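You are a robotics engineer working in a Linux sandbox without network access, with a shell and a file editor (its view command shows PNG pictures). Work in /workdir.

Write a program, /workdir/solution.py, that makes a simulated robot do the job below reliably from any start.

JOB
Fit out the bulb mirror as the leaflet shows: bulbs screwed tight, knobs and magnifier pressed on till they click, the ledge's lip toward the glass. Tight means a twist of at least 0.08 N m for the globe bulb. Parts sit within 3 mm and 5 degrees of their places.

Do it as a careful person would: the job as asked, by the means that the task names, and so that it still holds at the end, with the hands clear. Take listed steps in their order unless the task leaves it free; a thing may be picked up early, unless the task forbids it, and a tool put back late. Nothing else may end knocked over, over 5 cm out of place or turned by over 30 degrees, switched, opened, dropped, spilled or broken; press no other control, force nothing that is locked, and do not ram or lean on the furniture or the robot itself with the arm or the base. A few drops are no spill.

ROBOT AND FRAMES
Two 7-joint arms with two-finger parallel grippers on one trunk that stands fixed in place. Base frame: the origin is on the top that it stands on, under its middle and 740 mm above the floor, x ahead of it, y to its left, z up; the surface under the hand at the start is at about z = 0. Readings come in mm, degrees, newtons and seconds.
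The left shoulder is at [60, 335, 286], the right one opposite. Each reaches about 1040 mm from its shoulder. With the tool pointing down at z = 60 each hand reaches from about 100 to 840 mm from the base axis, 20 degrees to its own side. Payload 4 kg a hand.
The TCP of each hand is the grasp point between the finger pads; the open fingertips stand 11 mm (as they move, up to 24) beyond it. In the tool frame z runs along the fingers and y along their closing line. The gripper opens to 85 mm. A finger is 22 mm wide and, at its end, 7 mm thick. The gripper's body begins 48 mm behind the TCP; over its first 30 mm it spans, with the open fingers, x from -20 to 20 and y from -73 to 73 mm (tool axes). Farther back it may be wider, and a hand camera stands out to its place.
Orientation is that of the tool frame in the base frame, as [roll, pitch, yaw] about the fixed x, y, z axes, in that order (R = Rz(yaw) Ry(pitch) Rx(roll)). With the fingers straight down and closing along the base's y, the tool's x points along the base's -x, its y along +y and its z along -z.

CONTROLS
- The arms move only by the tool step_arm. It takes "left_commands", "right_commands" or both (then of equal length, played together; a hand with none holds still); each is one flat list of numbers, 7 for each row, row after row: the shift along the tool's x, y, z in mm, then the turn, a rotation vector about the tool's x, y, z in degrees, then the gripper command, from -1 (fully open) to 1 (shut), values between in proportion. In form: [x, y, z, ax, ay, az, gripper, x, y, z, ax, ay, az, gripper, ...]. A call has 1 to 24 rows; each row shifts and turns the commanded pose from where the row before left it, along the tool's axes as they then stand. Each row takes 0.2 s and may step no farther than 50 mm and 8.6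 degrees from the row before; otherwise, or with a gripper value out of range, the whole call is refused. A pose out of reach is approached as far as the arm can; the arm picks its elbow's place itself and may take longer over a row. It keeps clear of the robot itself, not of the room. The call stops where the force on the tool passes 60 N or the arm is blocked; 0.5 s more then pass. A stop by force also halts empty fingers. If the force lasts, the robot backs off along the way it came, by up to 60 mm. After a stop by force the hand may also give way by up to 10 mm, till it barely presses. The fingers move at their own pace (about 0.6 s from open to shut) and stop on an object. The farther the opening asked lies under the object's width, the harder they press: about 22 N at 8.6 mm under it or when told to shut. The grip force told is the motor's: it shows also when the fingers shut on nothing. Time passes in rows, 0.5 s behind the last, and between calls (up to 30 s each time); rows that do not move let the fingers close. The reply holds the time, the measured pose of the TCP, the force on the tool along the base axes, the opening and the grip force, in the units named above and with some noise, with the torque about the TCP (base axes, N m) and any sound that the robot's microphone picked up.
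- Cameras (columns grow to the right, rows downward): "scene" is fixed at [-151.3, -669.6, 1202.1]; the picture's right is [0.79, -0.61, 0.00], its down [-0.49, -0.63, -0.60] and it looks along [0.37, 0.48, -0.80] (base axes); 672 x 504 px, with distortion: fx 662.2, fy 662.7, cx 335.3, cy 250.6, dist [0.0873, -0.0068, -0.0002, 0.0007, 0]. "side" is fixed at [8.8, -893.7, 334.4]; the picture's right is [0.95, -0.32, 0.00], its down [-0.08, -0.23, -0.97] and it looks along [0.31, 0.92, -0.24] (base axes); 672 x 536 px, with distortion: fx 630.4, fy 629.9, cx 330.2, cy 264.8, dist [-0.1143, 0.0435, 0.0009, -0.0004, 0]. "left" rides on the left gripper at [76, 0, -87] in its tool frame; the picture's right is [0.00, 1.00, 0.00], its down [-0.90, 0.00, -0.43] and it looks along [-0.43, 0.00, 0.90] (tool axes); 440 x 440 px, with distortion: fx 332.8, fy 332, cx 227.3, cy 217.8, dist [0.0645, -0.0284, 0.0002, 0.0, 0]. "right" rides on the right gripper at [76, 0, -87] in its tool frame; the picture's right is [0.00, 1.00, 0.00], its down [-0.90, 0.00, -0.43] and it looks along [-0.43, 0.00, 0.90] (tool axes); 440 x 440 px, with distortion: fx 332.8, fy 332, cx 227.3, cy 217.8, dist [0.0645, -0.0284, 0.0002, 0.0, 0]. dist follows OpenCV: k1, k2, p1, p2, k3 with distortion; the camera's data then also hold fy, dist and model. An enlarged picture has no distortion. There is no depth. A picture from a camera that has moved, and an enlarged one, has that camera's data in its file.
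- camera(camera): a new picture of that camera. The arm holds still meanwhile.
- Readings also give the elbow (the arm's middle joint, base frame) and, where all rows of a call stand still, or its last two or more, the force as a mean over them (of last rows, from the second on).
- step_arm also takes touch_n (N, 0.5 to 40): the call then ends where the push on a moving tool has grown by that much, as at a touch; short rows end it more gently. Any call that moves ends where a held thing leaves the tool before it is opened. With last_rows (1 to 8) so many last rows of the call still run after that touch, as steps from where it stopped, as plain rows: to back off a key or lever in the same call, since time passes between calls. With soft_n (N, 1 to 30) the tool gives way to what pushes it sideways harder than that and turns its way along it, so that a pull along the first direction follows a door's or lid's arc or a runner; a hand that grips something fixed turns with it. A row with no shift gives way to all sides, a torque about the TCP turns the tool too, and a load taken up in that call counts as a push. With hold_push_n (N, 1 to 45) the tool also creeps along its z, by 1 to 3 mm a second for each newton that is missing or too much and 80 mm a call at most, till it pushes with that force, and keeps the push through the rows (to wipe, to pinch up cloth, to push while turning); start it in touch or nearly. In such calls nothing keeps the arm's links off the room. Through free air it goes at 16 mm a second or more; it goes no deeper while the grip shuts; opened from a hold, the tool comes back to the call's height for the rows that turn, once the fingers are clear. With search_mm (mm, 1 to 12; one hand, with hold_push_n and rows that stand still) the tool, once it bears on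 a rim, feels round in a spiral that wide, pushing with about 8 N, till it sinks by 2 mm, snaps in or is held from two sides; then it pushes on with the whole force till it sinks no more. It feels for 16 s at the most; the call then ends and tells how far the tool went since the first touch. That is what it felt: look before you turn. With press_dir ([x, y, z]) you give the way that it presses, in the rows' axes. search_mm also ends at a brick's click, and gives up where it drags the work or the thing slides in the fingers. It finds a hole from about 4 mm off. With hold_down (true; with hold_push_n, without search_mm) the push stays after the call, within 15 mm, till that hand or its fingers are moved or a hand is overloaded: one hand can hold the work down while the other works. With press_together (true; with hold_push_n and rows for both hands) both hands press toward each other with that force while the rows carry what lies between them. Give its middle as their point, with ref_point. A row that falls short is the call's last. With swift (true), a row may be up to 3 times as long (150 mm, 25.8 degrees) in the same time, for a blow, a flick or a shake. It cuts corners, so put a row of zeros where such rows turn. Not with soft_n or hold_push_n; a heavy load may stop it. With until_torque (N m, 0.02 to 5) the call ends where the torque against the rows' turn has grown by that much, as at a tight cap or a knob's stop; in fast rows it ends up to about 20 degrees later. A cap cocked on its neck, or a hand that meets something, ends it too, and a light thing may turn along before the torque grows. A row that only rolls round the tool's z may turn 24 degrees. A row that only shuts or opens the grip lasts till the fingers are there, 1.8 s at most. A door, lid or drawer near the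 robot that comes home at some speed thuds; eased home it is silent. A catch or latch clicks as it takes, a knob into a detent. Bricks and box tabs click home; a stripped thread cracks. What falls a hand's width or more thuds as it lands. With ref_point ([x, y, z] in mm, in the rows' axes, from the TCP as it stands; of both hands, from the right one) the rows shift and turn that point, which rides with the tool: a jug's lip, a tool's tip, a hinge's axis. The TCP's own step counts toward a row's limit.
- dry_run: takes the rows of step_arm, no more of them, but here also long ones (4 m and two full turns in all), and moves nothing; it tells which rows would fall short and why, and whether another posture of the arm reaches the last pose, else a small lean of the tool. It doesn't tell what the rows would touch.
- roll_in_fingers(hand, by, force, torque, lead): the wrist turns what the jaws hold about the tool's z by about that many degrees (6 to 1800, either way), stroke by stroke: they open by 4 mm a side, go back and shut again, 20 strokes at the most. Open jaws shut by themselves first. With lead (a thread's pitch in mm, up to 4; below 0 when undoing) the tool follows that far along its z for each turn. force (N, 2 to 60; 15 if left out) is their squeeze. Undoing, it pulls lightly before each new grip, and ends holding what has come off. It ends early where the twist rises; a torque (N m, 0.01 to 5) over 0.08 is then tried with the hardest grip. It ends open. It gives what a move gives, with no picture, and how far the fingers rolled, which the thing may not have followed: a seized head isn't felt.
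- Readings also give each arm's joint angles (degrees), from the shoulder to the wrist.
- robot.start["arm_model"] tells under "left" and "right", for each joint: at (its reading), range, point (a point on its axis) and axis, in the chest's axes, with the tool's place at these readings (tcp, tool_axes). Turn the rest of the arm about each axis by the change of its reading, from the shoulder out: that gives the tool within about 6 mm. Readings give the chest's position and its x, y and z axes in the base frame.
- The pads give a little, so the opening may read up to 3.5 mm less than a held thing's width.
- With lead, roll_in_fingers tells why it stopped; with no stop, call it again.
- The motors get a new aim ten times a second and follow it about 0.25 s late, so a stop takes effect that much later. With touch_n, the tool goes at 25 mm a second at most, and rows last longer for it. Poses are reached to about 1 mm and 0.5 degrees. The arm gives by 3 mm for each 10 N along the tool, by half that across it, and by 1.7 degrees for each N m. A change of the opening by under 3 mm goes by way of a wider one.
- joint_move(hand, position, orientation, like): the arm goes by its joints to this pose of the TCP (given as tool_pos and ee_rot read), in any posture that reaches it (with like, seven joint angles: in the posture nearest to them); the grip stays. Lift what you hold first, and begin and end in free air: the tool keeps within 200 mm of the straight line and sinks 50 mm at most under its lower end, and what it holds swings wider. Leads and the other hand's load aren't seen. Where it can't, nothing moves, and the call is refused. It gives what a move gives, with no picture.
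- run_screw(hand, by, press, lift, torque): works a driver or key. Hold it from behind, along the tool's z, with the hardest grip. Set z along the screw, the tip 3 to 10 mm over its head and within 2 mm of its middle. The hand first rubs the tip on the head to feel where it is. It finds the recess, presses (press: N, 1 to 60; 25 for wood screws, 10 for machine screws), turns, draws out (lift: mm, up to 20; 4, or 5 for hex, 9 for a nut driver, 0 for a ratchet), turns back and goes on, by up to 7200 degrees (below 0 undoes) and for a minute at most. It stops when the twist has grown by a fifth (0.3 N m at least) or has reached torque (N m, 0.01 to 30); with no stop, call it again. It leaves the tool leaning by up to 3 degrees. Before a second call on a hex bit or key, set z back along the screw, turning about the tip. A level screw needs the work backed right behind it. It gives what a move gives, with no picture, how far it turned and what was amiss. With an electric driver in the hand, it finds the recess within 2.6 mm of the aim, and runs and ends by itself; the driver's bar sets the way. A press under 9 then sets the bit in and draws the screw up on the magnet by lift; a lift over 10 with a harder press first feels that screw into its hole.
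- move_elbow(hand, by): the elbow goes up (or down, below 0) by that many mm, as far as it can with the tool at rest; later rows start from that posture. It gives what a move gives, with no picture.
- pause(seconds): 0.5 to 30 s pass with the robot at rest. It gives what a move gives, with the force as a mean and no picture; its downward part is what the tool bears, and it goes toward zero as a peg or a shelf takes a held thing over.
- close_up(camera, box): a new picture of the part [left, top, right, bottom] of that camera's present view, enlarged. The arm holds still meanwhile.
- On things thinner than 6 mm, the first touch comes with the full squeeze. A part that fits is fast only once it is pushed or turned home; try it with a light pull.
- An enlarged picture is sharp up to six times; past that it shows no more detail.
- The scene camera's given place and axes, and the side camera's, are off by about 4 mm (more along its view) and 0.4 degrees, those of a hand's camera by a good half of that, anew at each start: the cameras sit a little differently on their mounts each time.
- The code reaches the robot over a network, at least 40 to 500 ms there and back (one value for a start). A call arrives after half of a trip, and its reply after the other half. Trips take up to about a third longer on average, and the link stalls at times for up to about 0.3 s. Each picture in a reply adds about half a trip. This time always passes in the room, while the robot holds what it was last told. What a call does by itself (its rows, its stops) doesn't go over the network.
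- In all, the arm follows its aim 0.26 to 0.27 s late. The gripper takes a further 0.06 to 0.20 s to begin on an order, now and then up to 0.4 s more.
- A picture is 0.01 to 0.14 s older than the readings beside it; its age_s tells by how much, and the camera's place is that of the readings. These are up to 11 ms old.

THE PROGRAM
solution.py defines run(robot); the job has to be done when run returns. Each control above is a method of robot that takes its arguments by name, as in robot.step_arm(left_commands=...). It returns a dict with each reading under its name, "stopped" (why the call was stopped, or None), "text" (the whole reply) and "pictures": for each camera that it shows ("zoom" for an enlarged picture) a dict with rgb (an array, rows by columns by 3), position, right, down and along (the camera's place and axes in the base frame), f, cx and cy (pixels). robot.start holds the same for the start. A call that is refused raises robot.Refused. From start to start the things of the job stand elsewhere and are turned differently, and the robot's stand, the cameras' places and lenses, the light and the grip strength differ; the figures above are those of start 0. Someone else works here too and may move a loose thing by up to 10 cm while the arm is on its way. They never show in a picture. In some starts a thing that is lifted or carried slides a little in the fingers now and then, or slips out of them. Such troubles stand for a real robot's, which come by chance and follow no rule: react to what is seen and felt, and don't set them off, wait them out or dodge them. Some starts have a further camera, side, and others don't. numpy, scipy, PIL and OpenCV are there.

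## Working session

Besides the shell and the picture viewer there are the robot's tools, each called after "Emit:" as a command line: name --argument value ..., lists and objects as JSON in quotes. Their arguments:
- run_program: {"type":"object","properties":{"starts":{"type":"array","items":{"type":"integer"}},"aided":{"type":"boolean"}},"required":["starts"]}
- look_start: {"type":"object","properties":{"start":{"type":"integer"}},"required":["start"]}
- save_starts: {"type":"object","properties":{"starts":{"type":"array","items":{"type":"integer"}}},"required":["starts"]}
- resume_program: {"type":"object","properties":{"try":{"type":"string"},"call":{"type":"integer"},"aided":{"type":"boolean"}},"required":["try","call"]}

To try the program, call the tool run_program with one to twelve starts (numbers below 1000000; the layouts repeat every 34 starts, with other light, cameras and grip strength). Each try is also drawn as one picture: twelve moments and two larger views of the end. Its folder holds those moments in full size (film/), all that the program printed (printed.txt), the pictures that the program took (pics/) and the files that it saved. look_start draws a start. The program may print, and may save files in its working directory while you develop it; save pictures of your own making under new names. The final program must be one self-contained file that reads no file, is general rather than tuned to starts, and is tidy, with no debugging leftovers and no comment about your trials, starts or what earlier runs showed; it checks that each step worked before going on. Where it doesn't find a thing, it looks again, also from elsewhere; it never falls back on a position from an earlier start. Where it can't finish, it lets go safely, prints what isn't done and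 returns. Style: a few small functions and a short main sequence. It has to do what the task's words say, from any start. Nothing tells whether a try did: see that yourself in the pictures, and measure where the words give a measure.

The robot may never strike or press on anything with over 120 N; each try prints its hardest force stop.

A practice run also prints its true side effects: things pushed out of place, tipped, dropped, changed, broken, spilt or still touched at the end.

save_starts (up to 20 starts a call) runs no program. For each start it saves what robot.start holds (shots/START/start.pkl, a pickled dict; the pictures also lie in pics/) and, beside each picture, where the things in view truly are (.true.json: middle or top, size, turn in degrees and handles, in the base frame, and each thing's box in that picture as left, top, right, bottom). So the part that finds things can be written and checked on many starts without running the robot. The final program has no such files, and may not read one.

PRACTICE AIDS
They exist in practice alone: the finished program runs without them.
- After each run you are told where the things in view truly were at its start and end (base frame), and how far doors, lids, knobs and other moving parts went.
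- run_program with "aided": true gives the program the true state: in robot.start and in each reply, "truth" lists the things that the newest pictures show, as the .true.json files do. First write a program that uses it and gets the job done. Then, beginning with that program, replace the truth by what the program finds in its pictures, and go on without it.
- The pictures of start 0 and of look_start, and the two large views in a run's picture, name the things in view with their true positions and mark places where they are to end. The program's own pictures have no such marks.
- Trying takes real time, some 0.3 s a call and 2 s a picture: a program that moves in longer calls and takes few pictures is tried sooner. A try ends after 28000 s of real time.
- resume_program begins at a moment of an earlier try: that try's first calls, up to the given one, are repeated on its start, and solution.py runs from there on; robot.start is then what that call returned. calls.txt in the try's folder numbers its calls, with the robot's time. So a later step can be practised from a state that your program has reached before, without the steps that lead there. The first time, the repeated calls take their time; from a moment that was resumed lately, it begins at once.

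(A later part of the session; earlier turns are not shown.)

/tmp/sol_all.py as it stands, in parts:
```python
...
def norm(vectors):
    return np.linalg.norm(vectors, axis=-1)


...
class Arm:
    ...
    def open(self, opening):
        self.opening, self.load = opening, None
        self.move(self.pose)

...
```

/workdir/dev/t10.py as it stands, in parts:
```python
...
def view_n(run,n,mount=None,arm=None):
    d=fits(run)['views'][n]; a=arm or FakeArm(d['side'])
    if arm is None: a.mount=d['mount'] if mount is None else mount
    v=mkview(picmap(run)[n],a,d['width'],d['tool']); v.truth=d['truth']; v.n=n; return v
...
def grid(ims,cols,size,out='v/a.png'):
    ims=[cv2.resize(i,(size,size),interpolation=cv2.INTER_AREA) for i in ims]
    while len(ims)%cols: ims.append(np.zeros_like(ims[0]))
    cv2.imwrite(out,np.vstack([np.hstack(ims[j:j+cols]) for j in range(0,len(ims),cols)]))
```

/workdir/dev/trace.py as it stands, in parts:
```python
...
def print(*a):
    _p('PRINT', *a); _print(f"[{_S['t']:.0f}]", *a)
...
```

```bash
cd /workdir; cat dev/trace.py dev/fast.py dev/t10.py dev/t11.py dev/t7.py dev/t8.py tools/ov.sh tools/ed.py; cat dev/off.py
```

```text
# ======== dev tracing (not part of the final program)
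import sys, time, json, traceback, pickle
np.set_printoptions(precision=1, suppress=True, linewidth=200)
_LOG = []
def _p(*a):
    _LOG[0].write(' '.join(str(x) for x in a) + '\n'); _LOG[0].flush()
_S = dict(n=0, t=0, truth=[], link=None, depth=0)
def _v(a, d=1): return '[' + ','.join(f'{x:.{d}f}' for x in np.ravel(a)) + ']'
def _T(T): return f'{_v(T[:3,3])}z{_v(T[:3,2],2)}'
_call = Link.call
def _traced_call(self, control, **k):
    _S['n'] += 1; _S['link'] = self
    try: r = _call(self, control, **k)
    except Trouble as e:
        _p('   !', control, e); raise
    _S['t'] = self.readings['time']
    if r.get('truth') is not None and control == 'close_up': _S['truth'] = r['truth']
    side = k.get('hand') or k.get('camera') or ('left' if 'left_commands' in k else 'right')
    R = self.readings
    extra = [l[:110] for l in r['text'].split('\n') if not l.startswith(('left_', 'right_', 'chest', 'time')) and 'joints allow' not in l and l]
    if control == 'dry_run':
        if 'every row is in reach' not in r['text']: _p(f"    #{_S['n']} dry {side[0]} NO", r['text'][:260].replace('\n', ' '))
        return r
    opts = {a: b for a, b in k.items() if a in ('touch_n', 'hold_push_n', 'search_mm', 'by', 'soft_n')}
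    if control == 'close_up': extra = ''
    rows = len(k.get(side + '_commands', [])) // 7
    _p(f"    #{_S['n']} {R['time']:.1f} {side[0]} {control[:5]}{rows or ''} {opts or ''} p={R[side+'_tool_pos']} r={R[side+'_ee_rot']} F={R[side+'_wrist_force']} M={R[side+'_wrist_torque']} w={R[side+'_width']} J={_v(R[side+'_joint angles'],0)} {extra or ''}".replace(', ', ','))
    return r
Link.call = _traced_call
def _truth(name, near):
    ts = [t for t in _S['truth'] if t['name'].endswith(name) and 'centre' in t]
    if not ts: return 'no truth'
    t = min(ts, key=lambda t: norm(np.array(t['centre']) - near))
    return f"true {t['centre']} yaw {t['yaw']} T{t['tilt']} err {_v(near - np.array(t['centre']))}"
_MID = {'bulb': (0, 0, -16), 'ledge': (0, 4.5, 0), 'frame': (0, -5, -11)}
def _thing(shape, T):
    return f"{shape.name} {_T(T)} T{angle(T[:3,2],Z):.1f} " + _truth(shape.name, apply(T, _MID.get(shape.name, (0, 0, 0))))
def _wrap(name, after=None, before=None):
    f = globals()[name]
    def g(*a, **k):
        t = time.process_time()
        _p(f"> {name} t={_S['t']:.0f} #{_S['n']}", before(*a) if before else '')
        try: r = f(*a, **k)
        except Trouble as e:
            _p(f"< {name} TROUBLE {e}"); raise
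        if after: _p(f"< {name} cpu {time.process_time()-t:.1f}", after(r, *a))
        return r
    globals()[name] = g
_fit = fit
def fit(views, shape, guess, *a, **k):
    where, ag = _fit(views, shape, guess, *a, **k)
    if sys._getframe(1).f_code.co_name not in ('<listcomp>', 'best_fit'):
        _p(f"  fit[{sys._getframe(1).f_code.co_name}] ag={ag:.2f} d={_v(difference(guess, where))}", _thing(shape, where))
        _S.setdefault('fits', []).append(dict(n=_S['n'], by=sys._getframe(1).f_code.co_name, shape=shape.name, guess=guess, where=where, views=[(v.n, v.tool, v.arm.mount, v.arm.side, v.width) for v in views]))
    return where, ag
_init = View.__init__
def _vinit(self, picture, arm):
    _init(self, picture, arm); self.n = _S['n']; self.width = arm.width
    _S.setdefault('views', {})[self.n] = dict(tool=self.tool, side=arm.side, width=arm.width, mount=arm.mount, truth=_S['truth'])
View.__init__ = _vinit
_wrap('survey', lambda r, cell, o: '\n'.join([''] + [f"  mount {a.side} {_v(a.mount,2)}" for a in cell.arms] + [f"  {t.shape.name} {_T(t.pose)} yaw {np.degrees(np.arctan2(t.pose[1,0],t.pose[0,0])):.1f}" for t in cell.fixtures + cell.loose]))
_wrap('fit_out', lambda r, *a: 'DONE ' + a[1].name, lambda cell, site: site.name)
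_wrap('inspect', lambda r, cell, part: _thing(part.shape, part.pose), lambda cell, part: _T(part.pose))
_wrap('plan', lambda r, cell, part, site: [f"{w.pick.arm.side[0]} {w.pick.cost:.1f} lean{lean_of(part.pose@w.pick.grip.pose):.0f} rel{lean_of(w.pick.grip.pose):.0f} {'direct' if w.take is w.pick else 'move' if w.take is None else 'hand'}" for w in r[:2]])
_wrap('insert', lambda r, arm, site, goal: f"in={r} off={_v(arm.pose[:3,3]-goal[:3,3])}", lambda arm, site, goal: _T(goal))
_wrap('check', lambda r, cell, site: '')
for _n in ('watch', 'pick_up', 'hand_over', 'place', 'press', 'screw', 'set_down', 'clear_hands'): _wrap(_n)
_agreement = agreement
def agreement(views, shape, where):
    ag = _agreement(views, shape, where)
    if sys._getframe(1).f_code.co_name not in ('fit',): _p(f"  agreement[{sys._getframe(1).f_code.co_name}] {ag:.2f}", _thing(shape, where))
    return ag
_print = print
def print(*a):
    _p('PRINT', *a); _print(f"[{_S['t']:.0f}]", *a)
_run = run
def run(robot):
    _LOG.append(open('log.txt', 'w'))
    try: _run(robot)
    except Exception:
        _p(traceback.format_exc()); _print(traceback.format_exc()[-600:])
    pickle.dump({k: _S.get(k) for k in ('fits', 'views')}, open('trace.pkl', 'wb'))


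# ======== dev: no screwing, few attempts
ATTEMPTS = 5
def screw(cell, site): _p('(screw skipped)')
_check = check
def check(cell, site):
    if site.shape is not BULB: _check(cell, site)
exec(open('/workdir/dev/off.py').read())
import pickle,functools
@functools.lru_cache(None)
def fits(run): return pickle.load(open(f'/workdir/runs/{run}/trace.pkl','rb'))
@functools.lru_cache(None)
def picmap(run):
    fs=sorted(glob.glob(f'/workdir/runs/{run}/pics/*_zoom.png'),key=lambda f:int(os.path.basename(f).split('_')[0]))
    return dict(zip(sorted(fits(run)['views']),fs))
def view_n(run,n,mount=None,arm=None):
    d=fits(run)['views'][n]; a=arm or FakeArm(d['side'])
    if arm is None: a.mount=d['mount'] if mount is None else mount
    v=mkview(picmap(run)[n],a,d['width'],d['tool']); v.truth=d['truth']; v.n=n; return v
def views_for(run,F): return [view_n(run,n,mount) for n,tool,mount,side,width in F['views']]
def grid(ims,cols,size,out='v/a.png'):
    ims=[cv2.resize(i,(size,size),interpolation=cv2.INTER_AREA) for i in ims]
    while len(ims)%cols: ims.append(np.zeros_like(ims[0]))
    cv2.imwrite(out,np.vstack([np.hstack(ims[j:j+cols]) for j in range(0,len(ims),cols)]))
"""rebuild a cell from a log"""
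__name__='x'; exec(open('/workdir/dev/t7.py').read()); exec(open('/workdir/dev/t10.py').read().split('\n',1)[1])
import re
SH={s.name:s for s in (FRAME,BOARD,LEAFLET,KNOB,MAGNIFIER,BULB,LEDGE)}
def mkpose(p,z,yaw):
    z=unit(np.array(z,float)); h=np.array([np.cos(np.radians(yaw)),np.sin(np.radians(yaw)),0])
    x=unit(h-np.dot(h,z)*z) if abs(z[2])<0.7 else unit(h-Z*np.dot(h,z)/z[2])
    return pose(p,np.c_[x,np.cross(z,x),z])
def log_cell(run,k=0):
    s=int(run.split('start')[1]); cell=Cell(FakeRobot(s%34)); txt=open(f'/workdir/runs/{run}/log.txt').read().split('< survey')[k+1].split('> fit_out')[0]
    T=[Thing(SH[m[0]],mkpose(eval(m[1]),eval(m[2]),float(m[3]))) for m in re.findall(r'^  ([a-z ]+?) (\[.*?\])z(\[.*?\]) yaw (\S+)',txt,re.M)]
    cell.fixtures,cell.loose=T[:3],T[3:]; cell.frame=T[0]; return cell
"""offline planner test on true layouts"""
exec(open('/workdir/dev/off.py').read())
import pickle
class FakeRobot:
    class Refused(Exception): pass
    def __init__(s,n): s.start=pickle.load(open(f'/workdir/shots/{n}/start.pkl','rb'))
def true_cell(n):
    cell=Cell(FakeRobot(n)); cell.frame=Thing(FRAME,true_frame(n))
    b=tr(n,'holder')[0]; B=shift(*b['centre'][:2],6)@turn(z=b['yaw']+90)@shift(y=-290)
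    l=tr(n,'leaflet')[0]; L=shift(*l['centre'][:2],0)@turn(z=l['yaw']+90)@shift(x=-96.5)
    cell.fixtures=[cell.frame,Thing(BOARD,B),Thing(LEAFLET,L)]
    return cell
if __name__=='__main__':
  for n in map(int,sys.argv[1:]):
    cell=true_cell(n); t=time.time(); R=cell.relief(); print(n,'relief',round(time.time()-t,2),len(skin(40,56)))
    for arm in cell.arms:
        print(arm.stance(arm.pose),np.array(arm.posture(arm.pose)),arm.reading('joint angles'),abs(arm.pose_at(*arm.stance(arm.pose))-arm.pose).max(), np.array(arm.posture(home_of(arm))))
        T=shift(300,100,100)@turn(z=40)@turn(20,30)@DOWN; print(abs(arm.pose_at(*arm.stance(T))-T).max())
    cv2.imwrite('v/a.png',np.clip(R.heights*2,0,255).astype(np.uint8))
__name__='x'; exec(open('/workdir/dev/t7.py').read())
def true_parts(cell,n,flip=0):
    P=[]
    for sh in FINDERS:
        for t in tr(n,sh.name):
            c=np.array(t['centre'])
            if sh is LEDGE:
                T=shift(*c)@turn(z=t['yaw']+flip)@turn(x=90)@shift(y=-4.5)
                T[2,3]+= (0.2+ (6 if c[2]>10 else 0)) - np.vstack(Thing(sh,T).pieces())[:,2].min()
            elif sh is BULB: T=shift(*c)@turn(z=flip+t['yaw'])@turn(x=t['tilt'])@shift(z=15.8)
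            else: T=shift(*c)
            if sh is BULB and t['tilt']: T[2,3]=max(T[2,3],20)
            if sh in(KNOB,MAGNIFIER) and t['tilt']: T[2,3]+=1
            P.append(Thing(sh,T))
    return P
for n in map(int,sys.argv[1:]):
    cell=true_cell(n); cell.loose=true_parts(cell,n); o=f'{n}:'; t0=time.time()
    for site in SITES:
        parts=sorted([p for p in cell.loose if p.shape is site.shape],key=lambda p:angle(p.pose[:3,2],Z)//30)
        if not parts: o+=' none'; continue
        p=parts[0]; W=plan(cell,p,site)
        looks=cheapest(ways_to_look(cell.nearest(p.centre),p.centre,cell.relief()))
        if not W: o+=f' [{site.shape.name[0]} FAIL {p.centre.round()}]'
        else:
            pk,tk,m=W[0]; o+=f" {site.shape.name[0]}{pk.arm.side[0].upper()}{pk.cost:.1f}/{lean_of(p.pose@pk.grip.pose):.0f}"+(f'>H{lean_of(m@pk.grip.pose):.0f}' if m is not None else '' if tk else '>MOVE')
        if len(looks)<20 or looks[0][0]>1.5: o+=f'(look{len(looks)} {looks[0][0]:.1f})'
        if site.shape is BULB:
            w=cheapest(w for a in cell.arms for w in ways_to_screw(a,cell.seat(site),cell.relief(without=p)))
            if not w or w[0][3]<90 or w[0][0]>1.2: o+=f'(screw {w[0][3]} {w[0][0]:.1f})' if w else '(NOSCREW)'
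        cell.loose.remove(p); cell.filled.append(site)
    print(o,round(time.time()-t0),'s',flush=True)
#!/bin/bash
# overview of a traced run
grep -v "^    #\|^  work\|^  leafl\|^  mount\|^> watch\|^> plan\|^< check\|^> check\|screw skipped\|^> inspect\|^< fit_out\|^> clear\|^> pick_up\|^> insert\|^> place" /workdir/runs/$1/log.txt | cut -c1-${2:-190}
def sub(f,a,b,n=1):
    f='/workdir/'+f; s=open(f).read(); assert s.count(a)>=1,(f,a); assert n==0 or s.count(a)==n,(f,a,s.count(a)); open(f,'w').write(s.replace(a,b))
def func(f,name,new,indent=''):
    """replace the def `name` by new text"""
    import re
    f='/workdir/'+f; s=open(f).read()
    m=re.search(r'^'+indent+r'def '+name+r'\(.*?(?=^\n*^(?:'+indent+r'\S|\S)|\Z)(?<=\n)',s,re.S|re.M) if False else None
    L=s.split('\n'); i=[k for k,l in enumerate(L) if l.startswith(indent+'def '+name+'(')]; assert len(i)==1,(name,i); i=i[0]; j=i+1
    while j<len(L) and (L[j]=='' or L[j].startswith(indent+' ')): j+=1
    while L[j-1]=='': j-=1
    if not new.strip():
        while j<len(L) and L[j]=='': j+=1
    L[i:j]=new.strip('\n').split('\n') if new.strip() else []
    open(f,'w').write('\n'.join(L))
"""offline harness: loads src/ and run pictures"""
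import sys,glob,json,os,time
sys.path.insert(0,'/workdir/tools')
from grid import load
from mont import mont
from lay import truth
_src=''.join(open(f).read() for f in sorted(glob.glob('/workdir/src/*.py')))
open('/tmp/sol_all.py','w').write(_src)
exec(compile(_src,'/tmp/sol_all.py','exec'))
np.set_printoptions(precision=2,suppress=True,linewidth=170)
_a=np.array([-0.4316,0,0.9021]); _CAM=pose((76,0,-87),np.c_[Y,np.cross(_a,Y),_a])
class FakeArm:
    def __init__(s,side): s.side=side; s.mount=np.zeros(6); s.width=85; s.pose=np.eye(4)
def mkview(f,arm,width=85,tool=None):
    p=load(f); g=pose(p['position'],np.c_[p['right'],p['down'],p['along']])
    arm.pose=g@inv(_CAM) if tool is None else tool; arm.width=width
    v=View(p,arm); v.file=f; return v
def run8(s):
    d=f'/workdir/runs/008_start{s}'; meta=json.load(open(d+'/meta.json')); arms={k:FakeArm(k) for k in('left','right')}; V=[]
    for f,m in zip(sorted(glob.glob(d+'/pics/*zoom.png')),meta):
        v=mkview(f,arms[m['side']],85,pose(m['p'],np.array(m['R']))); v.tag=m['tag']; V.append(v)
    return V,arms
def draw(view,items,s=2,span=None):
    im=cv2.resize(view.tints['any'][...,::-1].astype(np.uint8),None,fx=s,fy=s,interpolation=cv2.INTER_CUBIC)
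    cs,_=cv2.findContours(cv2.resize(view.free.astype(np.uint8),None,fx=s,fy=s,interpolation=cv2.INTER_NEAREST),cv2.RETR_LIST,cv2.CHAIN_APPROX_SIMPLE); cv2.drawContours(im,cs,-1,(255,255,0),1)
    for shape,T in items:
        M=inv(view.camera)@T
        P,t,_,c,_=edges(view,shape,M,span or 1)
        for u in view.pixels(P,M)[0]: cv2.circle(im,tuple(np.round((u+.5)*s-.5).astype(int)),1 if s>1 else 0,(0,200,0),-1)
        if span:
            for u in t[c>.5]: cv2.circle(im,tuple(np.round((u+.5)*s-.5).astype(int)),0,(0,0,255),-1)
    return im
def tr(s,name): return [t for t in truth(s%34) if t['name'].endswith(name)]
def true_frame(s):
    t=tr(s,'frame')[0]; return shift(*t['centre'][:2],40)@turn(z=t['yaw'])@shift(y=5)
def crop(view,items,P,half=60,size=220,span=None):
    px,d=view.pixels(np.array([P],float)); h=half*view.f/d[0]; s=4
    im=draw(view,items,s,span); c=(px[0]+.5)*s
    k=size/(2*h*s); M=np.array([[k,0,size/2-k*c[0]],[0,k,size/2-k*c[1]]])
    return cv2.warpAffine(im,M,(size,size),flags=cv2.INTER_AREA)
def show(T): return f"{T[:3,3].round(0)}t{angle(T[:3,2],Z):.0f}"
```

```bash
cd /workdir; grep -h "< plan cpu" runs/014_*/log.txt | cut -c1-120 | awk '{print $4, $5,$6,$7,$8,$9}' | sort -n | tail -12; grep -n "missed the knob" runs/014_start27/log.txt; L=$(grep -n "missed the knob" runs/014_start27/log.txt | head -1 | cut -d: -f1); sed -n "$((L-22)),$((L))p" runs/014_start27/log.txt | cut -c1-230
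```

```text
3.1 ['l 0.8 lean1 rel0 direct',
3.2 ['l 0.1 lean1 rel0 direct',
3.2 ['l 0.1 lean1 rel0 direct',
3.2 ['l 1.0 lean0 rel0 direct',
3.3 ['r 1.5 lean10 rel10 direct',
3.6 ['l 0.3 lean1 rel0 direct',
6.7 []    
8.4 ['r 1.9 lean3 rel180 hand',
9.2 ['r 0.2 lean0 rel0 move',
9.9 ['r 4.7 lean15 rel110 hand',
10.0 ['r 4.7 lean14 rel110 hand',
12.0 ['l 4.6 lean0 rel180 hand',
330:< pick_up TROUBLE the right hand missed the knob
331:< fit_out TROUBLE the right hand missed the knob
332:PRINT Looking again, as the right hand missed the knob.
    #294 624.2 r step_1  p=[289.9,-530.0,299.9] r=[-179.9,0.1,-35.1] F=[0.3,0.1,-0.3] M=[0.03,0.04,0.01] w=85.0 J=[-3,-0,39,108,0,72,7] 
    #296 630.3 l step_24  p=[303.4,512.6,296.8] r=[-179.6,0.7,29.2] F=[-0.1,-0.2,0.7] M=[-0.01,-0.03,-0.05] w=85.1 J=[-78,3,-43,106,3,72,5] 
    #297 631.4 l step_2  p=[290.7,530.0,300.4] r=[-179.9,0.0,35.0] F=[1.1,0.3,0.8] M=[0.04,0.01,-0.03] w=85.1 J=[-80,2,-40,106,2,72,4] 
    #298 634.2 l joint  p=[289.4,530.3,300.2] r=[-179.9,0.0,34.9] F=[0.8,0.0,-0.4] M=[0.04,-0.02,0.01] w=85.1 J=[-54,1,-13,107,0,72,6] 
    #300 639.0 r step_18  p=[355.4,-177.2,172.0] r=[-179.9,14.8,-29.8] F=[-1.3,-0.2,0.4] M=[0.0,-0.01,0.02] w=85.0 J=[30,21,17,112,-18,61,-32] 
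    #301 639.0 r close  p=[355.4,-177.2,172.0] r=[-179.9,14.8,-29.8] F=[-1.3,-0.2,0.4] M=[0.0,-0.01,0.02] w=85.0 J=[30,21,17,112,-18,61,-32] 
    #303 645.2 r step_24  p=[304.7,-88.2,170.0] r=[-179.7,15.1,90.0] F=[-0.5,-0.7,0.2] M=[-0.01,-0.02,0.01] w=85.0 J=[45,24,-10,107,14,63,27] 
    #304 645.2 r close  p=[304.7,-88.2,170.0] r=[-179.7,15.1,90.0] F=[-0.5,-0.7,0.2] M=[-0.01,-0.02,0.01] w=85.0 J=[45,24,-10,107,14,63,27] 
< inspect cpu 2.6 knob [304.9,-147.9,15.8]z[0.00,0.00,1.00] T0.1 true [305.0, -148.0, 16.0] yaw -153.0 T0 err [-0.1,0.1,-0.2]
> plan t=645 #304 
< plan cpu 2.9 ['r 0.5 lean0 rel0 direct', 'r 0.5 lean0 rel0 direct']
> pick_up t=645 #304 
    #306 652.4 r step_11  p=[305.3,-148.7,104.7] r=[-179.8,0.3,71.1] F=[-0.1,-0.9,0.1] M=[0.04,-0.02,-0.01] w=85.0 J=[31,20,-6,128,4,32,31] 
    #307 652.4 r close  p=[305.3,-148.7,104.7] r=[-179.8,0.3,71.1] F=[-0.1,-0.9,0.1] M=[0.04,-0.02,-0.01] w=85.0 J=[31,20,-6,128,4,32,31] 
  agreement[pick_up] 0.71 knob [304.9,-147.9,15.8]z[0.00,0.00,1.00] T0.1 true [305.0, -148.0, 16.0] yaw -153.0 T0 err [-0.1,0.1,-0.2]
    #308 653.9 r step_1  p=[305.8,-148.2,105.5] r=[-179.9,0.2,71.2] F=[-0.3,0.7,-0.6] M=[-0.05,-0.01,-0.03] w=44.8 J=[31,20,-6,128,4,32,30] 
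    #309 654.7 r step_1  p=[304.9,-147.0,74.7] r=[-179.8,0.3,71.2] F=[-0.8,1.0,0.6] M=[0.0,0.0,0.01] w=44.8 J=[32,25,-6,130,5,26,29] 
    #310 657.0 r step_8 {'touch_n': 4} p=[305.0,-148.7,37.0] r=[179.9,-0.1,71.2] F=[0.1,0.7,0.8] M=[0.04,0.01,0.03] w=44.8 J=[33,31,-4,133,7,16,28] 
    #311 657.8 r step_1  p=[306.0,-147.6,34.5] r=[179.9,-0.2,71.2] F=[-0.6,-1.8,-0.1] M=[-0.03,0.04,0.02] w=44.8 J=[34,31,-4,133,7,16,28] 
    #312 658.7 r step_1  p=[304.7,-147.2,34.4] r=[-179.8,0.3,71.7] F=[0.4,0.5,0.1] M=[0.0,-0.03,-0.03] w=44.8 J=[34,31,-4,132,7,17,28] 
    #313 659.9 r step_1  p=[304.6,-147.2,34.4] r=[-179.8,0.3,71.7] F=[0.3,0.3,-0.2] M=[0.01,0.0,0.02] w=0.0 J=[34,31,-4,132,7,17,28] 
    #314 661.2 r step_1  p=[304.6,-147.3,34.4] r=[-179.8,0.3,71.7] F=[-0.4,-0.4,-0.7] M=[0.02,0.0,-0.03] w=44.5 J=[34,31,-4,132,7,17,28] 
< pick_up TROUBLE the right hand missed the knob
```

```bash
cd /workdir; grep -h "dry . NO" runs/014_*/log.txt | sed 's/#[0-9]* //; s/[0-9]\+/N/g' | cut -c1-150 | sort | uniq -c | sort -rn | head; grep -n "no hand can get" runs/014_*/log.txt | grep -v PRINT | cut -c1-120
```

```text
     36     dry l NO left hand would fall short: row N, N, N (row N: the arm would meet the other arm; short by N.N mm and N.N degrees; no clear posture reach
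     16     dry r NO right hand would fall short: row N (row N: the arm would meet the other arm; short by N.N mm and N.N degrees; another posture of the arm 
      8     dry r NO right hand would fall short: row N, N, N (row N: the arm would meet the other arm; short by N.N mm and N.N degrees; another posture of th
runs/014_start29/log.txt:388:< pick_up TROUBLE no hand can get there
runs/014_start29/log.txt:389:< fit_out TROUBLE no hand can get there
runs/014_start5/log.txt:676:< pick_up TROUBLE no hand can get there
runs/014_start5/log.txt:677:< fit_out TROUBLE no hand can get there
runs/014_start8/log.txt:566:< place TROUBLE no hand can get there
runs/014_start8/log.txt:567:< fit_out TROUBLE no hand can get there
```

```bash
cd /workdir; sed -n '366,388p' runs/014_start29/log.txt | cut -c1-330; echo; sed -n '655,676p' runs/014_start5/log.txt | cut -c1-330 | uniq -f2 | head -14; echo; sed -n '545,566p' runs/014_start8/log.txt | cut -c1-300 | head -14; sed -n 333,350p runs/014_start27/log.txt | cut -c1-100 >/dev/null; grep -A14 "< survey" runs/014_start27/log.txt | grep knob
```

```text
    #365 dry l NO left hand would fall short: row 9, 10, 11 (row 9: the arm would meet the other arm; short by 12.0 mm and 2.0 degrees; no clear posture reaches the last pose from here; it does with the tool turned by [-5.0, 13.0, -6.0] degrees about the base axes)
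    #366 dry l NO left hand would fall short: row 9, 10, 11 (row 9: the arm would meet the other arm; short by 11.0 mm and 2.0 degrees; no clear posture reaches the last pose from here; it does with the tool turned by [-5.0, 13.0, -6.0] degrees about the base axes)
    #367 dry l NO left hand would fall short: row 9, 10, 11 (row 9: the arm would meet the other arm; short by 12.0 mm and 2.0 degrees; no clear posture reaches the last pose from here; it does with the tool turned by [-5.0, 13.0, -6.0] degrees about the base axes)
    #368 dry l NO left hand would fall short: row 9, 10, 11 (row 9: the arm would meet the other arm; short by 12.0 mm and 2.0 degrees; no clear posture reaches the last pose from here; it does with the tool turned by [-5.0, 13.0, -6.0] degrees about the base axes)
    #369 dry l NO left hand would fall short: row 9, 10, 11 (row 9: the arm would meet the other arm; short by 11.0 mm and 1.0 degrees; no clear posture reaches the last pose from here; it does with the tool turned by [-13.0, 5.0, -5.0] degrees about the base axes)
    #370 dry l NO left hand would fall short: row 9, 10, 11 (row 9: the arm would meet the other arm; short by 11.0 mm and 1.0 degrees; no clear posture reaches the last pose from here; it does with the tool turned by [-13.0, 5.0, -5.0] degrees about the base axes)
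    #371 dry l NO left hand would fall short: row 9, 10, 11 (row 9: the arm would meet the other arm; short by 15.0 mm and 1.0 degrees; no clear posture reaches the last pose from here; it does with the tool turned by [-13.0, 5.0, -5.0] degrees about the base axes)
    #372 dry l NO left hand would fall short: row 9, 10, 11 (row 9: the arm would meet the other arm; short by 11.0 mm and 1.0 degrees; no clear posture reaches the last pose from here; it does with the tool turned by [-13.0, 5.0, -5.0] degrees about the base axes)
    #373 dry l NO left hand would fall short: row 9, 10, 11 (row 9: the arm would meet the other arm; short by 11.0 mm and 1.0 degrees; no clear posture reaches the last pose from here; it does with the tool turned by [-13.0, 5.0, -5.0] degrees about the base axes)
    #374 dry l NO left hand would fall short: row 9, 10, 11 (row 9: the arm would meet the other arm; short by 15.0 mm and 1.0 degrees; no clear posture reaches the last pose from here; it does with the tool turned by [-13.0, 5.0, -5.0] degrees about the base axes)
    #375 dry l NO left hand would fall short: row 9, 10, 11 (row 9: the arm would meet the other arm; short by 11.0 mm and 2.0 degrees; no clear posture reaches the last pose from here; it does with the tool turned by [-5.0, 13.0, -6.0] degrees about the base axes)
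    #376 dry l NO left hand would fall short: row 9, 10, 11 (row 9: the arm would meet the other arm; short by 12.0 mm and 2.0 degrees; no clear posture reaches the last pose from here; it does with the tool turned by [-5.0, 13.0, -6.0] degrees about the base axes)
    #377 dry l NO left hand would fall short: row 9, 10, 11 (row 9: the arm would meet the other arm; short by 12.0 mm and 2.0 degrees; no clear posture reaches the last pose from here; it does with the tool turned by [-5.0, 13.0, -6.0] degrees about the base axes)
    #378 dry l NO left hand would fall short: row 9, 10, 11 (row 9: the arm would meet the other arm; short by 11.0 mm and 2.0 degrees; no clear posture reaches the last pose from here; it does with the tool turned by [-5.0, 13.0, -6.0] degrees about the base axes)
    #379 dry l NO left hand would fall short: row 9, 10, 11 (row 9: the arm would meet the other arm; short by 12.0 mm and 2.0 degrees; no clear posture reaches the last pose from here; it does with the tool turned by [-5.0, 13.0, -6.0] degrees about the base axes)
    #380 dry l NO left hand would fall short: row 9, 10, 11 (row 9: the arm would meet the other arm; short by 12.0 mm and 2.0 degrees; no clear posture reaches the last pose from here; it does with the tool turned by [-5.0, 13.0, -6.0] degrees about the base axes)
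    #381 dry l NO left hand would fall short: row 9, 10, 11 (row 9: the arm would meet the other arm; short by 11.0 mm and 2.0 degrees; no clear posture reaches the last pose from here; it does with the tool turned by [-5.0, 13.0, -6.0] degrees about the base axes)
    #382 dry l NO left hand would fall short: row 9, 10, 11 (row 9: the arm would meet the other arm; short by 12.0 mm and 2.0 degrees; no clear posture reaches the last pose from here; it does with the tool turned by [-5.0, 13.0, -6.0] degrees about the base axes)
    #383 dry l NO left hand would fall short: row 9, 10, 11 (row 9: the arm would meet the other arm; short by 12.0 mm and 2.0 degrees; no clear posture reaches the last pose from here; it does with the tool turned by [-5.0, 13.0, -6.0] degrees about the base axes)
    #384 dry l NO left hand would fall short: row 9, 10, 11 (row 9: the arm would meet the other arm; short by 11.0 mm and 2.0 degrees; no clear posture reaches the last pose from here; it does with the tool turned by [-5.0, 13.0, -6.0] degrees about the base axes)
    #385 dry l NO left hand would fall short: row 9, 10, 11 (row 9: the arm would meet the other arm; short by 12.0 mm and 2.0 degrees; no clear posture reaches the last pose from here; it does with the tool turned by [-5.0, 13.0, -6.0] degrees about the base axes)
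    #386 dry l NO left hand would fall short: row 9, 10, 11 (row 9: the arm would meet the other arm; short by 12.0 mm and 2.0 degrees; no clear posture reaches the last pose from here; it does with the tool turned by [-5.0, 13.0, -6.0] degrees about the base axes)
< pick_up TROUBLE no hand can get there

    #585 dry r NO right hand would fall short: row 9 (row 9: the arm would meet the other arm; short by 5.0 mm and 0.0 degrees; another posture of the arm reaches the last pose)
    #587 dry r NO right hand would fall short: row 9, 10, 11 (row 9: the arm would meet the other arm; short by 8.0 mm and 0.0 degrees; another posture of the arm reaches the last pose)
    #588 dry r NO right hand would fall short: row 9 (row 9: the arm would meet the other arm; short by 4.0 mm and 1.0 degrees; another posture of the arm reaches the last pose)
    #590 dry r NO right hand would fall short: row 9, 10, 11 (row 9: the arm would meet the other arm; short by 8.0 mm and 2.0 degrees; another posture of the arm reaches the last pose)
    #591 dry r NO right hand would fall short: row 9 (row 9: the arm would meet the other arm; short by 4.0 mm and 1.0 degrees; another posture of the arm reaches the last pose)
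    #593 dry r NO right hand would fall short: row 9, 10, 11 (row 9: the arm would meet the other arm; short by 8.0 mm and 2.0 degrees; another posture of the arm reaches the last pose)
    #594 dry r NO right hand would fall short: row 9 (row 9: the arm would meet the other arm; short by 5.0 mm and 0.0 degrees; another posture of the arm reaches the last pose)
    #596 dry r NO right hand would fall short: row 9, 10, 11 (row 9: the arm would meet the other arm; short by 8.0 mm and 0.0 degrees; another posture of the arm reaches the last pose)
    #597 dry r NO right hand would fall short: row 9 (row 9: the arm would meet the other arm; short by 5.0 mm and 0.0 degrees; another posture of the arm reaches the last pose)
    #599 dry r NO right hand would fall short: row 9, 10, 11 (row 9: the arm would meet the other arm; short by 8.0 mm and 0.0 degrees; another posture of the arm reaches the last pose)
    #600 dry r NO right hand would fall short: row 9 (row 9: the arm would meet the other arm; short by 4.0 mm and 1.0 degrees; another posture of the arm reaches the last pose)
    #602 dry r NO right hand would fall short: row 9, 10, 11 (row 9: the arm would meet the other arm; short by 8.0 mm and 2.0 degrees; another posture of the arm reaches the last pose)
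    #603 dry r NO right hand would fall short: row 9 (row 9: the arm would meet the other arm; short by 4.0 mm and 1.0 degrees; another posture of the arm reaches the last pose)
    #605 dry r NO right hand would fall short: row 9, 10, 11 (row 9: the arm would meet the other arm; short by 8.0 mm and 2.0 degrees; another posture of the arm reaches the last pose)

    #517 1139.3 r step_1  p=[289.8,-529.9,300.3] r=[179.9,-0.2,-34.9] F=[-0.8,-0.2,0.6] M=[0.02,0.03,0.0] w=85.0 J=[-27,0,15,108,0,72,6] 
    #519 1145.7 r step_24  p=[202.3,-201.8,341.4] r=[173.6,20.9,118.2] F=[0.0,-0.3,0.6] M=[-0.02,-0.02,0.0] w=85.0 J=[26,-15,-34,114,13,84,58] 
    #520 1148.7 r step_11  p=[121.4,-166.8,271.7] r=[-179.8,30.0,-180.0] F=[0.6,-0.2,0.2] M=[0.01,0.03,0.03] w=85.0 J=[45,-22,-51,130,14,67,80] 
    #521 1148.7 l close  p=[270.3,-157.9,101.3] r=[-178.4,-30.6,-77.8] F=[0.1,0.0,-0.1] M=[0.01,-0.01,-0.01] w=53.2 J=[55,33,-11,119,15,-1,-0] 
    #522 1148.7 r close  p=[121.4,-166.8,271.7] r=[-179.8,30.0,-180.0] F=[0.6,-0.2,0.2] M=[0.01,0.03,0.03] w=85.0 J=[45,-22,-51,130,14,67,80] 
  fit[refit_load] ag=0.46 d=[0.4,0.4,0.7,-3.7,-1.7,-0.0] magnifier [272.1,-167.9,91.0]z[0.02,-0.06,1.00] T3.8 true [272.0, -166.0, 87.0] yaw -93.0 T169 err [0.1,-1.9,4.0]
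  fit[refit_frame] ag=0.83 d=[0.3,-0.3,-0.6,-0.1,0.0,0.0] frame [317.1,-94.6,40.1]z[0.00,0.00,1.00] T0.2 true [317.0, -89.0, 29.0] yaw -172.0 T0 err [-0.6,-0.7,0.1]
> insert t=1149 #522 [269.5,-155.8,60.9]z[0.15,-0.55,-0.82]
    #523 1150.7 l step_2  p=[268.7,-155.6,75.2] r=[-178.5,-34.7,-77.8] F=[0.6,0.6,1.0] M=[-0.01,-0.02,0.01] w=53.2 J=[57,37,-7,124,14,-14,1] 
    #524 1151.6 l step_1  p=[268.5,-155.6,75.2] r=[-177.9,-34.8,-78.2] F=[0.6,0.2,2.5] M=[0.02,-0.05,-0.02] w=53.2 J=[58,36,-6,124,14,-15,1] 
    #525 1152.5 l step_1  p=[268.5,-155.8,75.2] r=[-177.8,-34.4,-77.9] F=[-2.2,1.7,4.0] M=[0.03,0.03,-0.01] w=53.2 J=[59,36,-6,124,13,-14,1] 
    #526 1153.5 l step_1  p=[268.7,-155.7,75.1] r=[-177.9,-34.6,-77.9] F=[-1.7,1.5,7.1] M=[0.01,0.01,-0.01] w=53.2 J=[58,36,-6,124,14,-14,1] 
    #527 1154.4 l step_1  p=[269.2,-155.7,75.1] r=[-178.6,-34.7,-77.7] F=[-3.3,2.8,8.1] M=[-0.01,0.04,-0.02] w=53.2 J=[57,37,-7,124,14,-14,1] 
    #528 1155.4 l step_1  p=[269.4,-155.7,75.1] r=[-177.9,-34.6,-78.2] F=[-2.7,4.2,10.2] M=[0.01,0.05,0.0] w=53.2 J=[58,36,-6,124,14,-14,1] 
  knob [133.0,-258.9,10.5]z[0.07,0.07,1.00] yaw 148.6
  knob [305.0,-147.4,15.5]z[0.00,0.06,1.00] yaw 172.8
  knob [133.4,-259.1,10.4]z[0.09,0.07,0.99] yaw 149.7
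  knob [304.9,-147.6,15.5]z[-0.02,0.06,1.00] yaw -0.5
> fit_out t=487 #243 the left knob
  knob [240.3,-157.6,15.7]z[-0.04,-0.03,1.00] yaw -179.7
> fit_out t=807 #397 the right knob
```

```bash
cd /workdir; grep -n "magnifier" runs/014_start8/log.txt | grep -v "^.*#[0-9]* [0-9.]* [lr] " | cut -c1-200 | head -40; grep -n "close" runs/014_start8/log.txt | awk -F'#' '{print $2}' | cut -d' ' -f1 | tr '\n' ' '
```

```text
65:  magnifier [412.5,-342.5,15.9]z[0.07,-0.08,-0.99] yaw -1.4
138:  magnifier [412.6,-342.7,15.6]z[0.07,-0.07,-0.99] yaw -0.1
210:  magnifier [412.6,-342.5,15.7]z[0.07,-0.07,-1.00] yaw 0.6
303:  magnifier [412.3,-342.4,16.7]z[0.08,-0.12,-0.99] yaw 0.8
488:> fit_out t=1018 #464 the magnifier
498:< inspect cpu 1.9 magnifier [412.7,-342.3,12.5]z[-0.04,0.03,-1.00] T177.4 true [413.0, -341.0, 15.0] yaw -91.0 T0 err [-0.3,-1.3,-2.5]
504:  agreement[pick_up] 0.51 magnifier [412.7,-342.3,12.5]z[-0.04,0.03,-1.00] T177.4 true [413.0, -341.0, 15.0] yaw -91.0 T0 err [-0.3,-1.3,-2.5]
517:  fit[refit_load] ag=0.78 d=[-1.1,-1.3,-1.3,-2.3,2.1,-0.0] magnifier [419.6,-1.5,203.1]z[-0.02,0.98,-0.20] T101.6 true [420.0, -3.0, 203.0] yaw -110.0 T79 err [-0.4,1.5,0.1]
534:  fit[refit_load] ag=0.47 d=[-0.7,2.6,1.9,-9.3,-5.1,-0.4] magnifier [270.1,-169.2,94.4]z[0.07,-0.17,0.98] T10.4 true [270.0, -167.0, 91.0] yaw -93.0 T179 err [0.1,-2.2,3.4]
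550:  fit[refit_load] ag=0.46 d=[0.4,0.4,0.7,-3.7,-1.7,-0.0] magnifier [272.1,-167.9,91.0]z[0.02,-0.06,1.00] T3.8 true [272.0, -166.0, 87.0] yaw -93.0 T169 err [0.1,-1.9,4.0]
652:  magnifier [275.4,-301.0,18.1]z[0.03,0.05,-1.00] yaw 0.1
655:> fit_out t=1353 #627 the magnifier
663:< inspect cpu 2.4 magnifier [275.0,-301.1,16.7]z[0.01,0.00,-1.00] T179.6 true [276.0, -300.0, 15.0] yaw -91.0 T180 err [-1.0,-1.1,1.7]
671:  agreement[pick_up] 0.79 magnifier [275.0,-301.1,16.7]z[0.01,0.00,-1.00] T179.6 true [276.0, -300.0, 15.0] yaw -91.0 T180 err [-1.0,-1.1,1.7]
686:  fit[refit_load] ag=0.84 d=[1.6,-1.1,1.2,2.2,0.6,-0.0] magnifier [418.1,-1.2,201.0]z[-0.08,-0.99,-0.13] T97.7 true [419.0, -1.0, 201.0] yaw 20.0 T99 err [-0.9,-0.2,-0.0]
702:  fit[refit_load] ag=0.79 d=[-0.3,0.4,0.2,-2.6,0.3,-0.4] magnifier [270.6,-166.5,91.8]z[-0.03,-0.03,1.00] T2.6 true [271.0, -166.0, 92.0] yaw -126.0 T3 err [-0.4,-0.5,-0.2]
720:  fit[check] ag=0.88 d=[-0.3,0.6,1.2,-0.5,0.9,-0.4] magnifier [271.9,-167.3,52.3]z[-0.01,-0.00,1.00] T0.9 true [272.0, -166.0, 51.0] yaw -126.0 T0 err [-0.1,-1.3,1.3]
723:< fit_out cpu 20.7 DONE the magnifier
9 12 15 18 21 24 32 35 38 41 44 47 52 55 58 66 70 74 83 86 89 92 95 98 106 109 112 115 118 121 126 129 132 139 143 147 156 159 162 165 168 171 179 182 185 188 191 194 199 202 205 213 217 221 228 231 234 243 246 249 252 255 258 266 269 272 275 278 281 286 290 293 301 306 311 317 320 323 336 337 353 354 367 371 379 383 389 401 402 414 418 426 430 433 446 447 460 464 471 475 478 490 491 507 508 521 522 553 556 559 562 565 568 577 581 585 589 593 597 603 608 612 619 623 627 633 636 642 656 657 672 673 685 689 697 702 706 719 720 736 741 745 759 760 777 781 788 801 802 823 827 834 846 847 859 864 868 881 882 895 900 
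```

```bash
cd /workdir; sed -n 330,420p runs/014_start8/log.txt | grep -v "step_\|joint" | cut -c1-110 | head -30; cat > /tmp/a.py <<'E'
exec(open('/workdir/dev/t10.py').read())
r='014_start8'
ims=[view_n(r,n).tints['any'][...,::-1].astype(np.uint8) for n in (471,475,478,633,636,642,367,371,379,414,418,426)]
grid(ims,4,330)
E
python3 /tmp/a.py
```

```text
> hand_over t=727 #329 
    #336 742.0 r close  p=[419.9,-5.6,224.3] r=[-179.8,-39.7,89.6] F=[-0.1,0.3,-0.6] M=[-0.01,-0.02,-0.05] w=7
    #337 742.0 l close  p=[419.5,97.0,321.0] r=[140.0,0.2,0.2] F=[0.2,0.8,0.2] M=[-0.04,-0.02,0.0] w=29.8 J=[-
  fit[refit_load] ag=0.74 d=[1.3,-0.7,-2.6,-0.1,-0.7,0.6] ledge [418.5,-2.0,197.7]z[0.01,0.64,0.76] T40.1 true
> place t=752 #343 
> watch t=767 #349 
    #353 774.0 l close  p=[301.9,9.6,119.1] r=[-179.9,-0.2,8.0] F=[-0.9,0.6,0.2] M=[0.02,-0.04,-0.01] w=13.4 J
    #354 774.0 r close  p=[298.5,-137.0,273.6] r=[179.9,29.8,-89.8] F=[-1.0,0.1,-0.2] M=[0.01,-0.03,0.01] w=84
  fit[refit_load] ag=0.72 d=[-0.6,1.2,0.6,-0.1,-0.1,-0.3] ledge [302.0,13.0,92.7]z[0.00,0.00,1.00] T0.1 true [
  fit[refit_frame] ag=0.89 d=[0.3,0.0,0.0,-0.0,-0.0,0.0] frame [316.8,-94.9,39.6]z[0.00,0.00,1.00] T0.2 true [
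> insert t=774 #354 [301.9,9.8,73.1]z[0.00,-0.00,-1.00]
< insert cpu 0.1 in=True off=[-0.7,2.0,-2.0]
> check t=802 #361 
    #367 812.4 l close  p=[353.0,98.3,262.3] r=[179.9,15.3,60.2] F=[-0.1,-0.4,-0.1] M=[0.0,0.03,0.01] w=85.1 J
    #371 823.7 l close  p=[203.5,13.2,262.2] r=[180.0,14.8,-179.9] F=[-0.7,0.5,0.5] M=[0.0,-0.02,0.01] w=85.1 
  fit[check] ag=0.60 d=[0.6,-0.2,1.9,0.7,0.3,-0.0] ledge [301.4,13.3,48.7]z[-0.01,0.02,1.00] T1.0 true [303.0,
  fit[refit_frame] ag=0.90 d=[0.2,0.1,0.9,-0.1,-0.0,-0.1] frame [316.6,-95.0,40.6]z[0.00,0.00,1.00] T0.1 true 
< check cpu 2.6 
< fit_out cpu 11.1 DONE the ledge
> fit_out t=824 #371 the left knob
> inspect t=824 #371 [213.4,-343.8,16.5]z[-0.79,0.60,0.14]
    #379 840.0 r close  p=[272.0,-344.6,172.1] r=[-180.0,15.2,0.0] F=[-0.2,0.2,-2.0] M=[-0.05,0.0,-0.02] w=84.
    #383 847.2 r close  p=[213.0,-442.2,230.9] r=[-179.7,14.9,-89.7] F=[1.1,-0.2,-0.4] M=[-0.02,0.01,0.02] w=8
< inspect cpu 2.7 knob [213.2,-344.0,15.8]z[0.01,0.01,1.00] T1.0 true [214.0, -343.0, 16.0] yaw -55.0 T0 err [
> plan t=847 #383 
< plan cpu 3.0 ['l 3.8 lean10 rel10 direct', 'l 3.8 lean11 rel10 direct']
> pick_up t=847 #383 
    #389 863.7 l close  p=[209.9,-339.6,107.1] r=[179.0,-10.1,-56.3] F=[0.2,0.4,-0.3] M=[-0.03,0.0,0.01] w=85.
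  agreement[pick_up] 0.63 knob [213.2,-344.0,15.8]z[0.01,0.01,1.00] T1.0 true [214.0, -343.0, 16.0] yaw -55.0 
> place t=873 #395 
```

View /workdir/v/a.png

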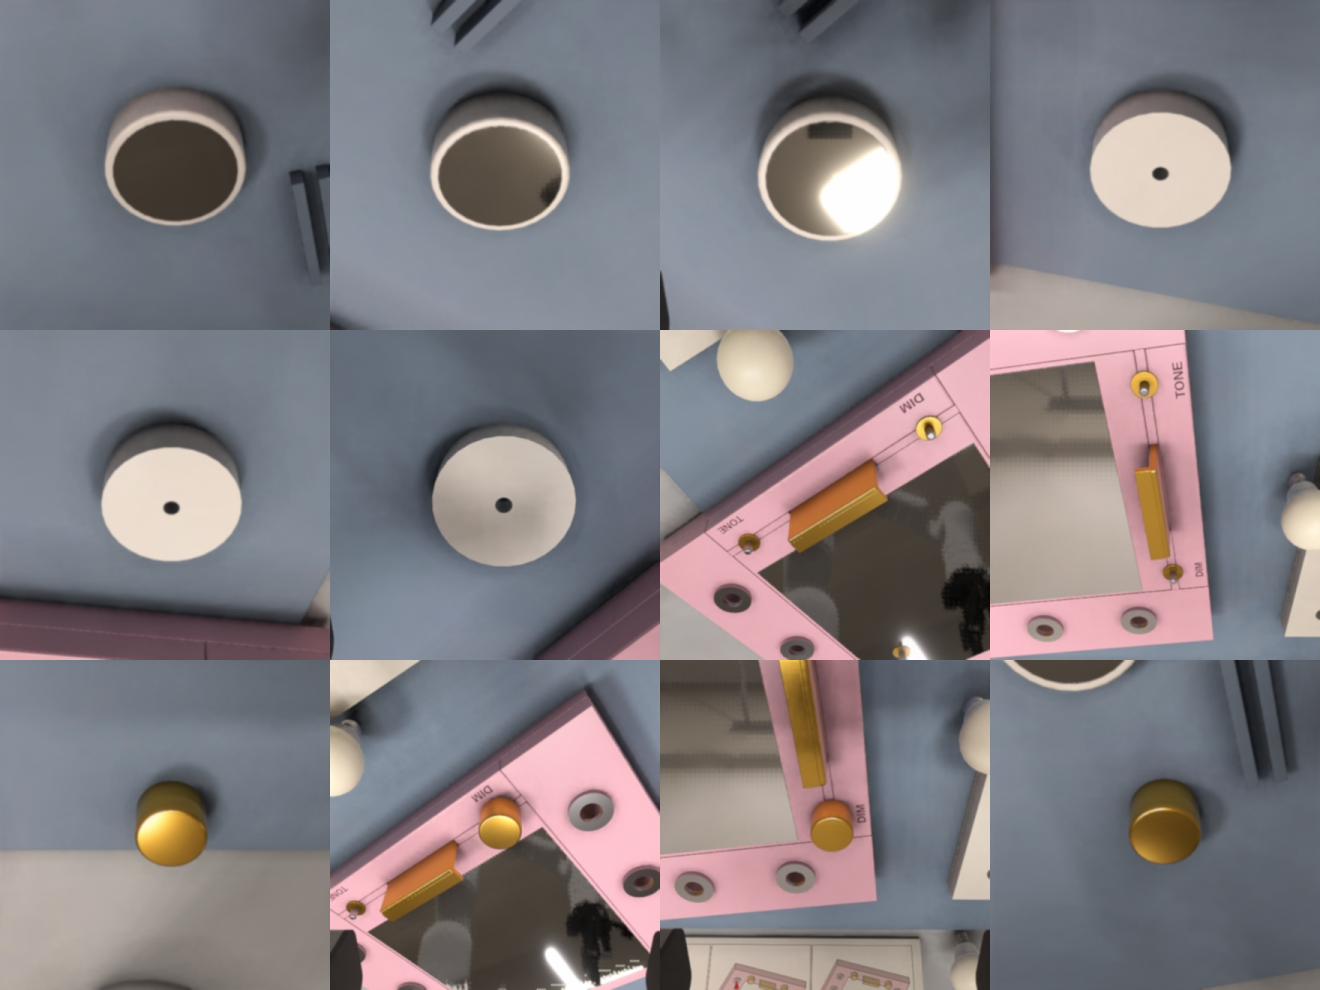

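```bash
cd /workdir; ls runs; cat > dev/t12.py <<'E'
"""inspect views of all traced runs: list of (run, shape name, guess centre, [n...])"""
exec(open('/workdir/dev/t10.py').read())
import re
def inspections(pattern='01[3-9]*'):
    for d in sorted(glob.glob('/workdir/runs/'+pattern)):
        run=os.path.basename(d)
        if not os.path.exists(d+'/trace.pkl'): continue
        txt=open(d+'/log.txt').read()
        for m in re.finditer(r'^> inspect t=\d+ #\d+ (\[.*?\])z.*?\n(.*?)^< inspect cpu \S+ (\w+) (.*?)$',txt,re.S|re.M):
            if 'TROUBLE' in m[2]: continue
            ns=[int(x) for x in re.findall(r'#(\d+) \S+ [lr] close',m[2])]
            yield run,m[3],np.array(eval(m[1])),ns,m[4]
def truth_near(v,name,c):
    ts=[t for t in v.truth if t['name'].endswith(name) and 'centre' in t]
    return min(ts,key=lambda t:norm(np.array(t['centre'])-c))
E
cat > /tmp/a.py <<'E'
exec(open('/workdir/dev/t12.py').read())
for run,name,c,ns,s in inspections():
    if name=='magnifier': print(run,ns,s)
E
python3 /tmp/a.py
```

```text
003_start0
004_start4
005_start4
006_start4
007_start4
008_start35
008_start37
008_start39
008_start40
008_start42
008_start44
008_start47
008_start48
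008_start54
008_start58
008_start63
008_start67
009_start4
010_start14
011_start14
011_start4
012_start14
013_start11
013_start31
013_start4
014_start0
014_start11
014_start27
014_start29
014_start3
014_start31
014_start5
014_start8
013_start4 [410, 413] [322.7,-311.3,15.0]z[-0.00,-0.00,1.00] T0.2 true [322.0, -311.0, 15.0] yaw 12.0 T0 err [0.7,-0.3,0.0]
014_start0 [364, 368] [262.5,-360.2,16.7]z[-0.01,-0.00,1.00] T0.5 true [263.0, -359.0, 15.0] yaw -34.0 T0 err [-0.5,-1.2,1.7]
014_start11 [240, 243] [271.0,-329.3,15.5]z[-0.00,-0.01,1.00] T0.5 true [270.0, -329.0, 15.0] yaw 156.0 T0 err [1.0,-0.3,0.5]
014_start27 [453, 456] [275.9,-342.6,15.3]z[-0.01,-0.00,1.00] T0.4 true [276.0, -343.0, 15.0] yaw -179.0 T0 err [-0.1,0.4,0.3]
014_start31 [315, 319] [350.0,-472.7,15.4]z[-0.00,-0.01,1.00] T0.6 true [350.0, -474.0, 15.0] yaw -27.0 T0 err [0.0,1.3,0.4]
014_start5 [247, 251] [336.9,-188.5,16.6]z[-0.00,-0.01,1.00] T0.7 true [337.0, -189.0, 15.0] yaw 63.0 T0 err [-0.1,0.5,1.6]
014_start8 [471, 475] [412.7,-342.3,12.5]z[-0.04,0.03,-1.00] T177.4 true [413.0, -341.0, 15.0] yaw -91.0 T0 err [-0.3,-1.3,-2.5]
014_start8 [633, 636] [275.0,-301.1,16.7]z[0.01,0.00,-1.00] T179.6 true [276.0, -300.0, 15.0] yaw -91.0 T180 err [-1.0,-1.1,1.7]
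```

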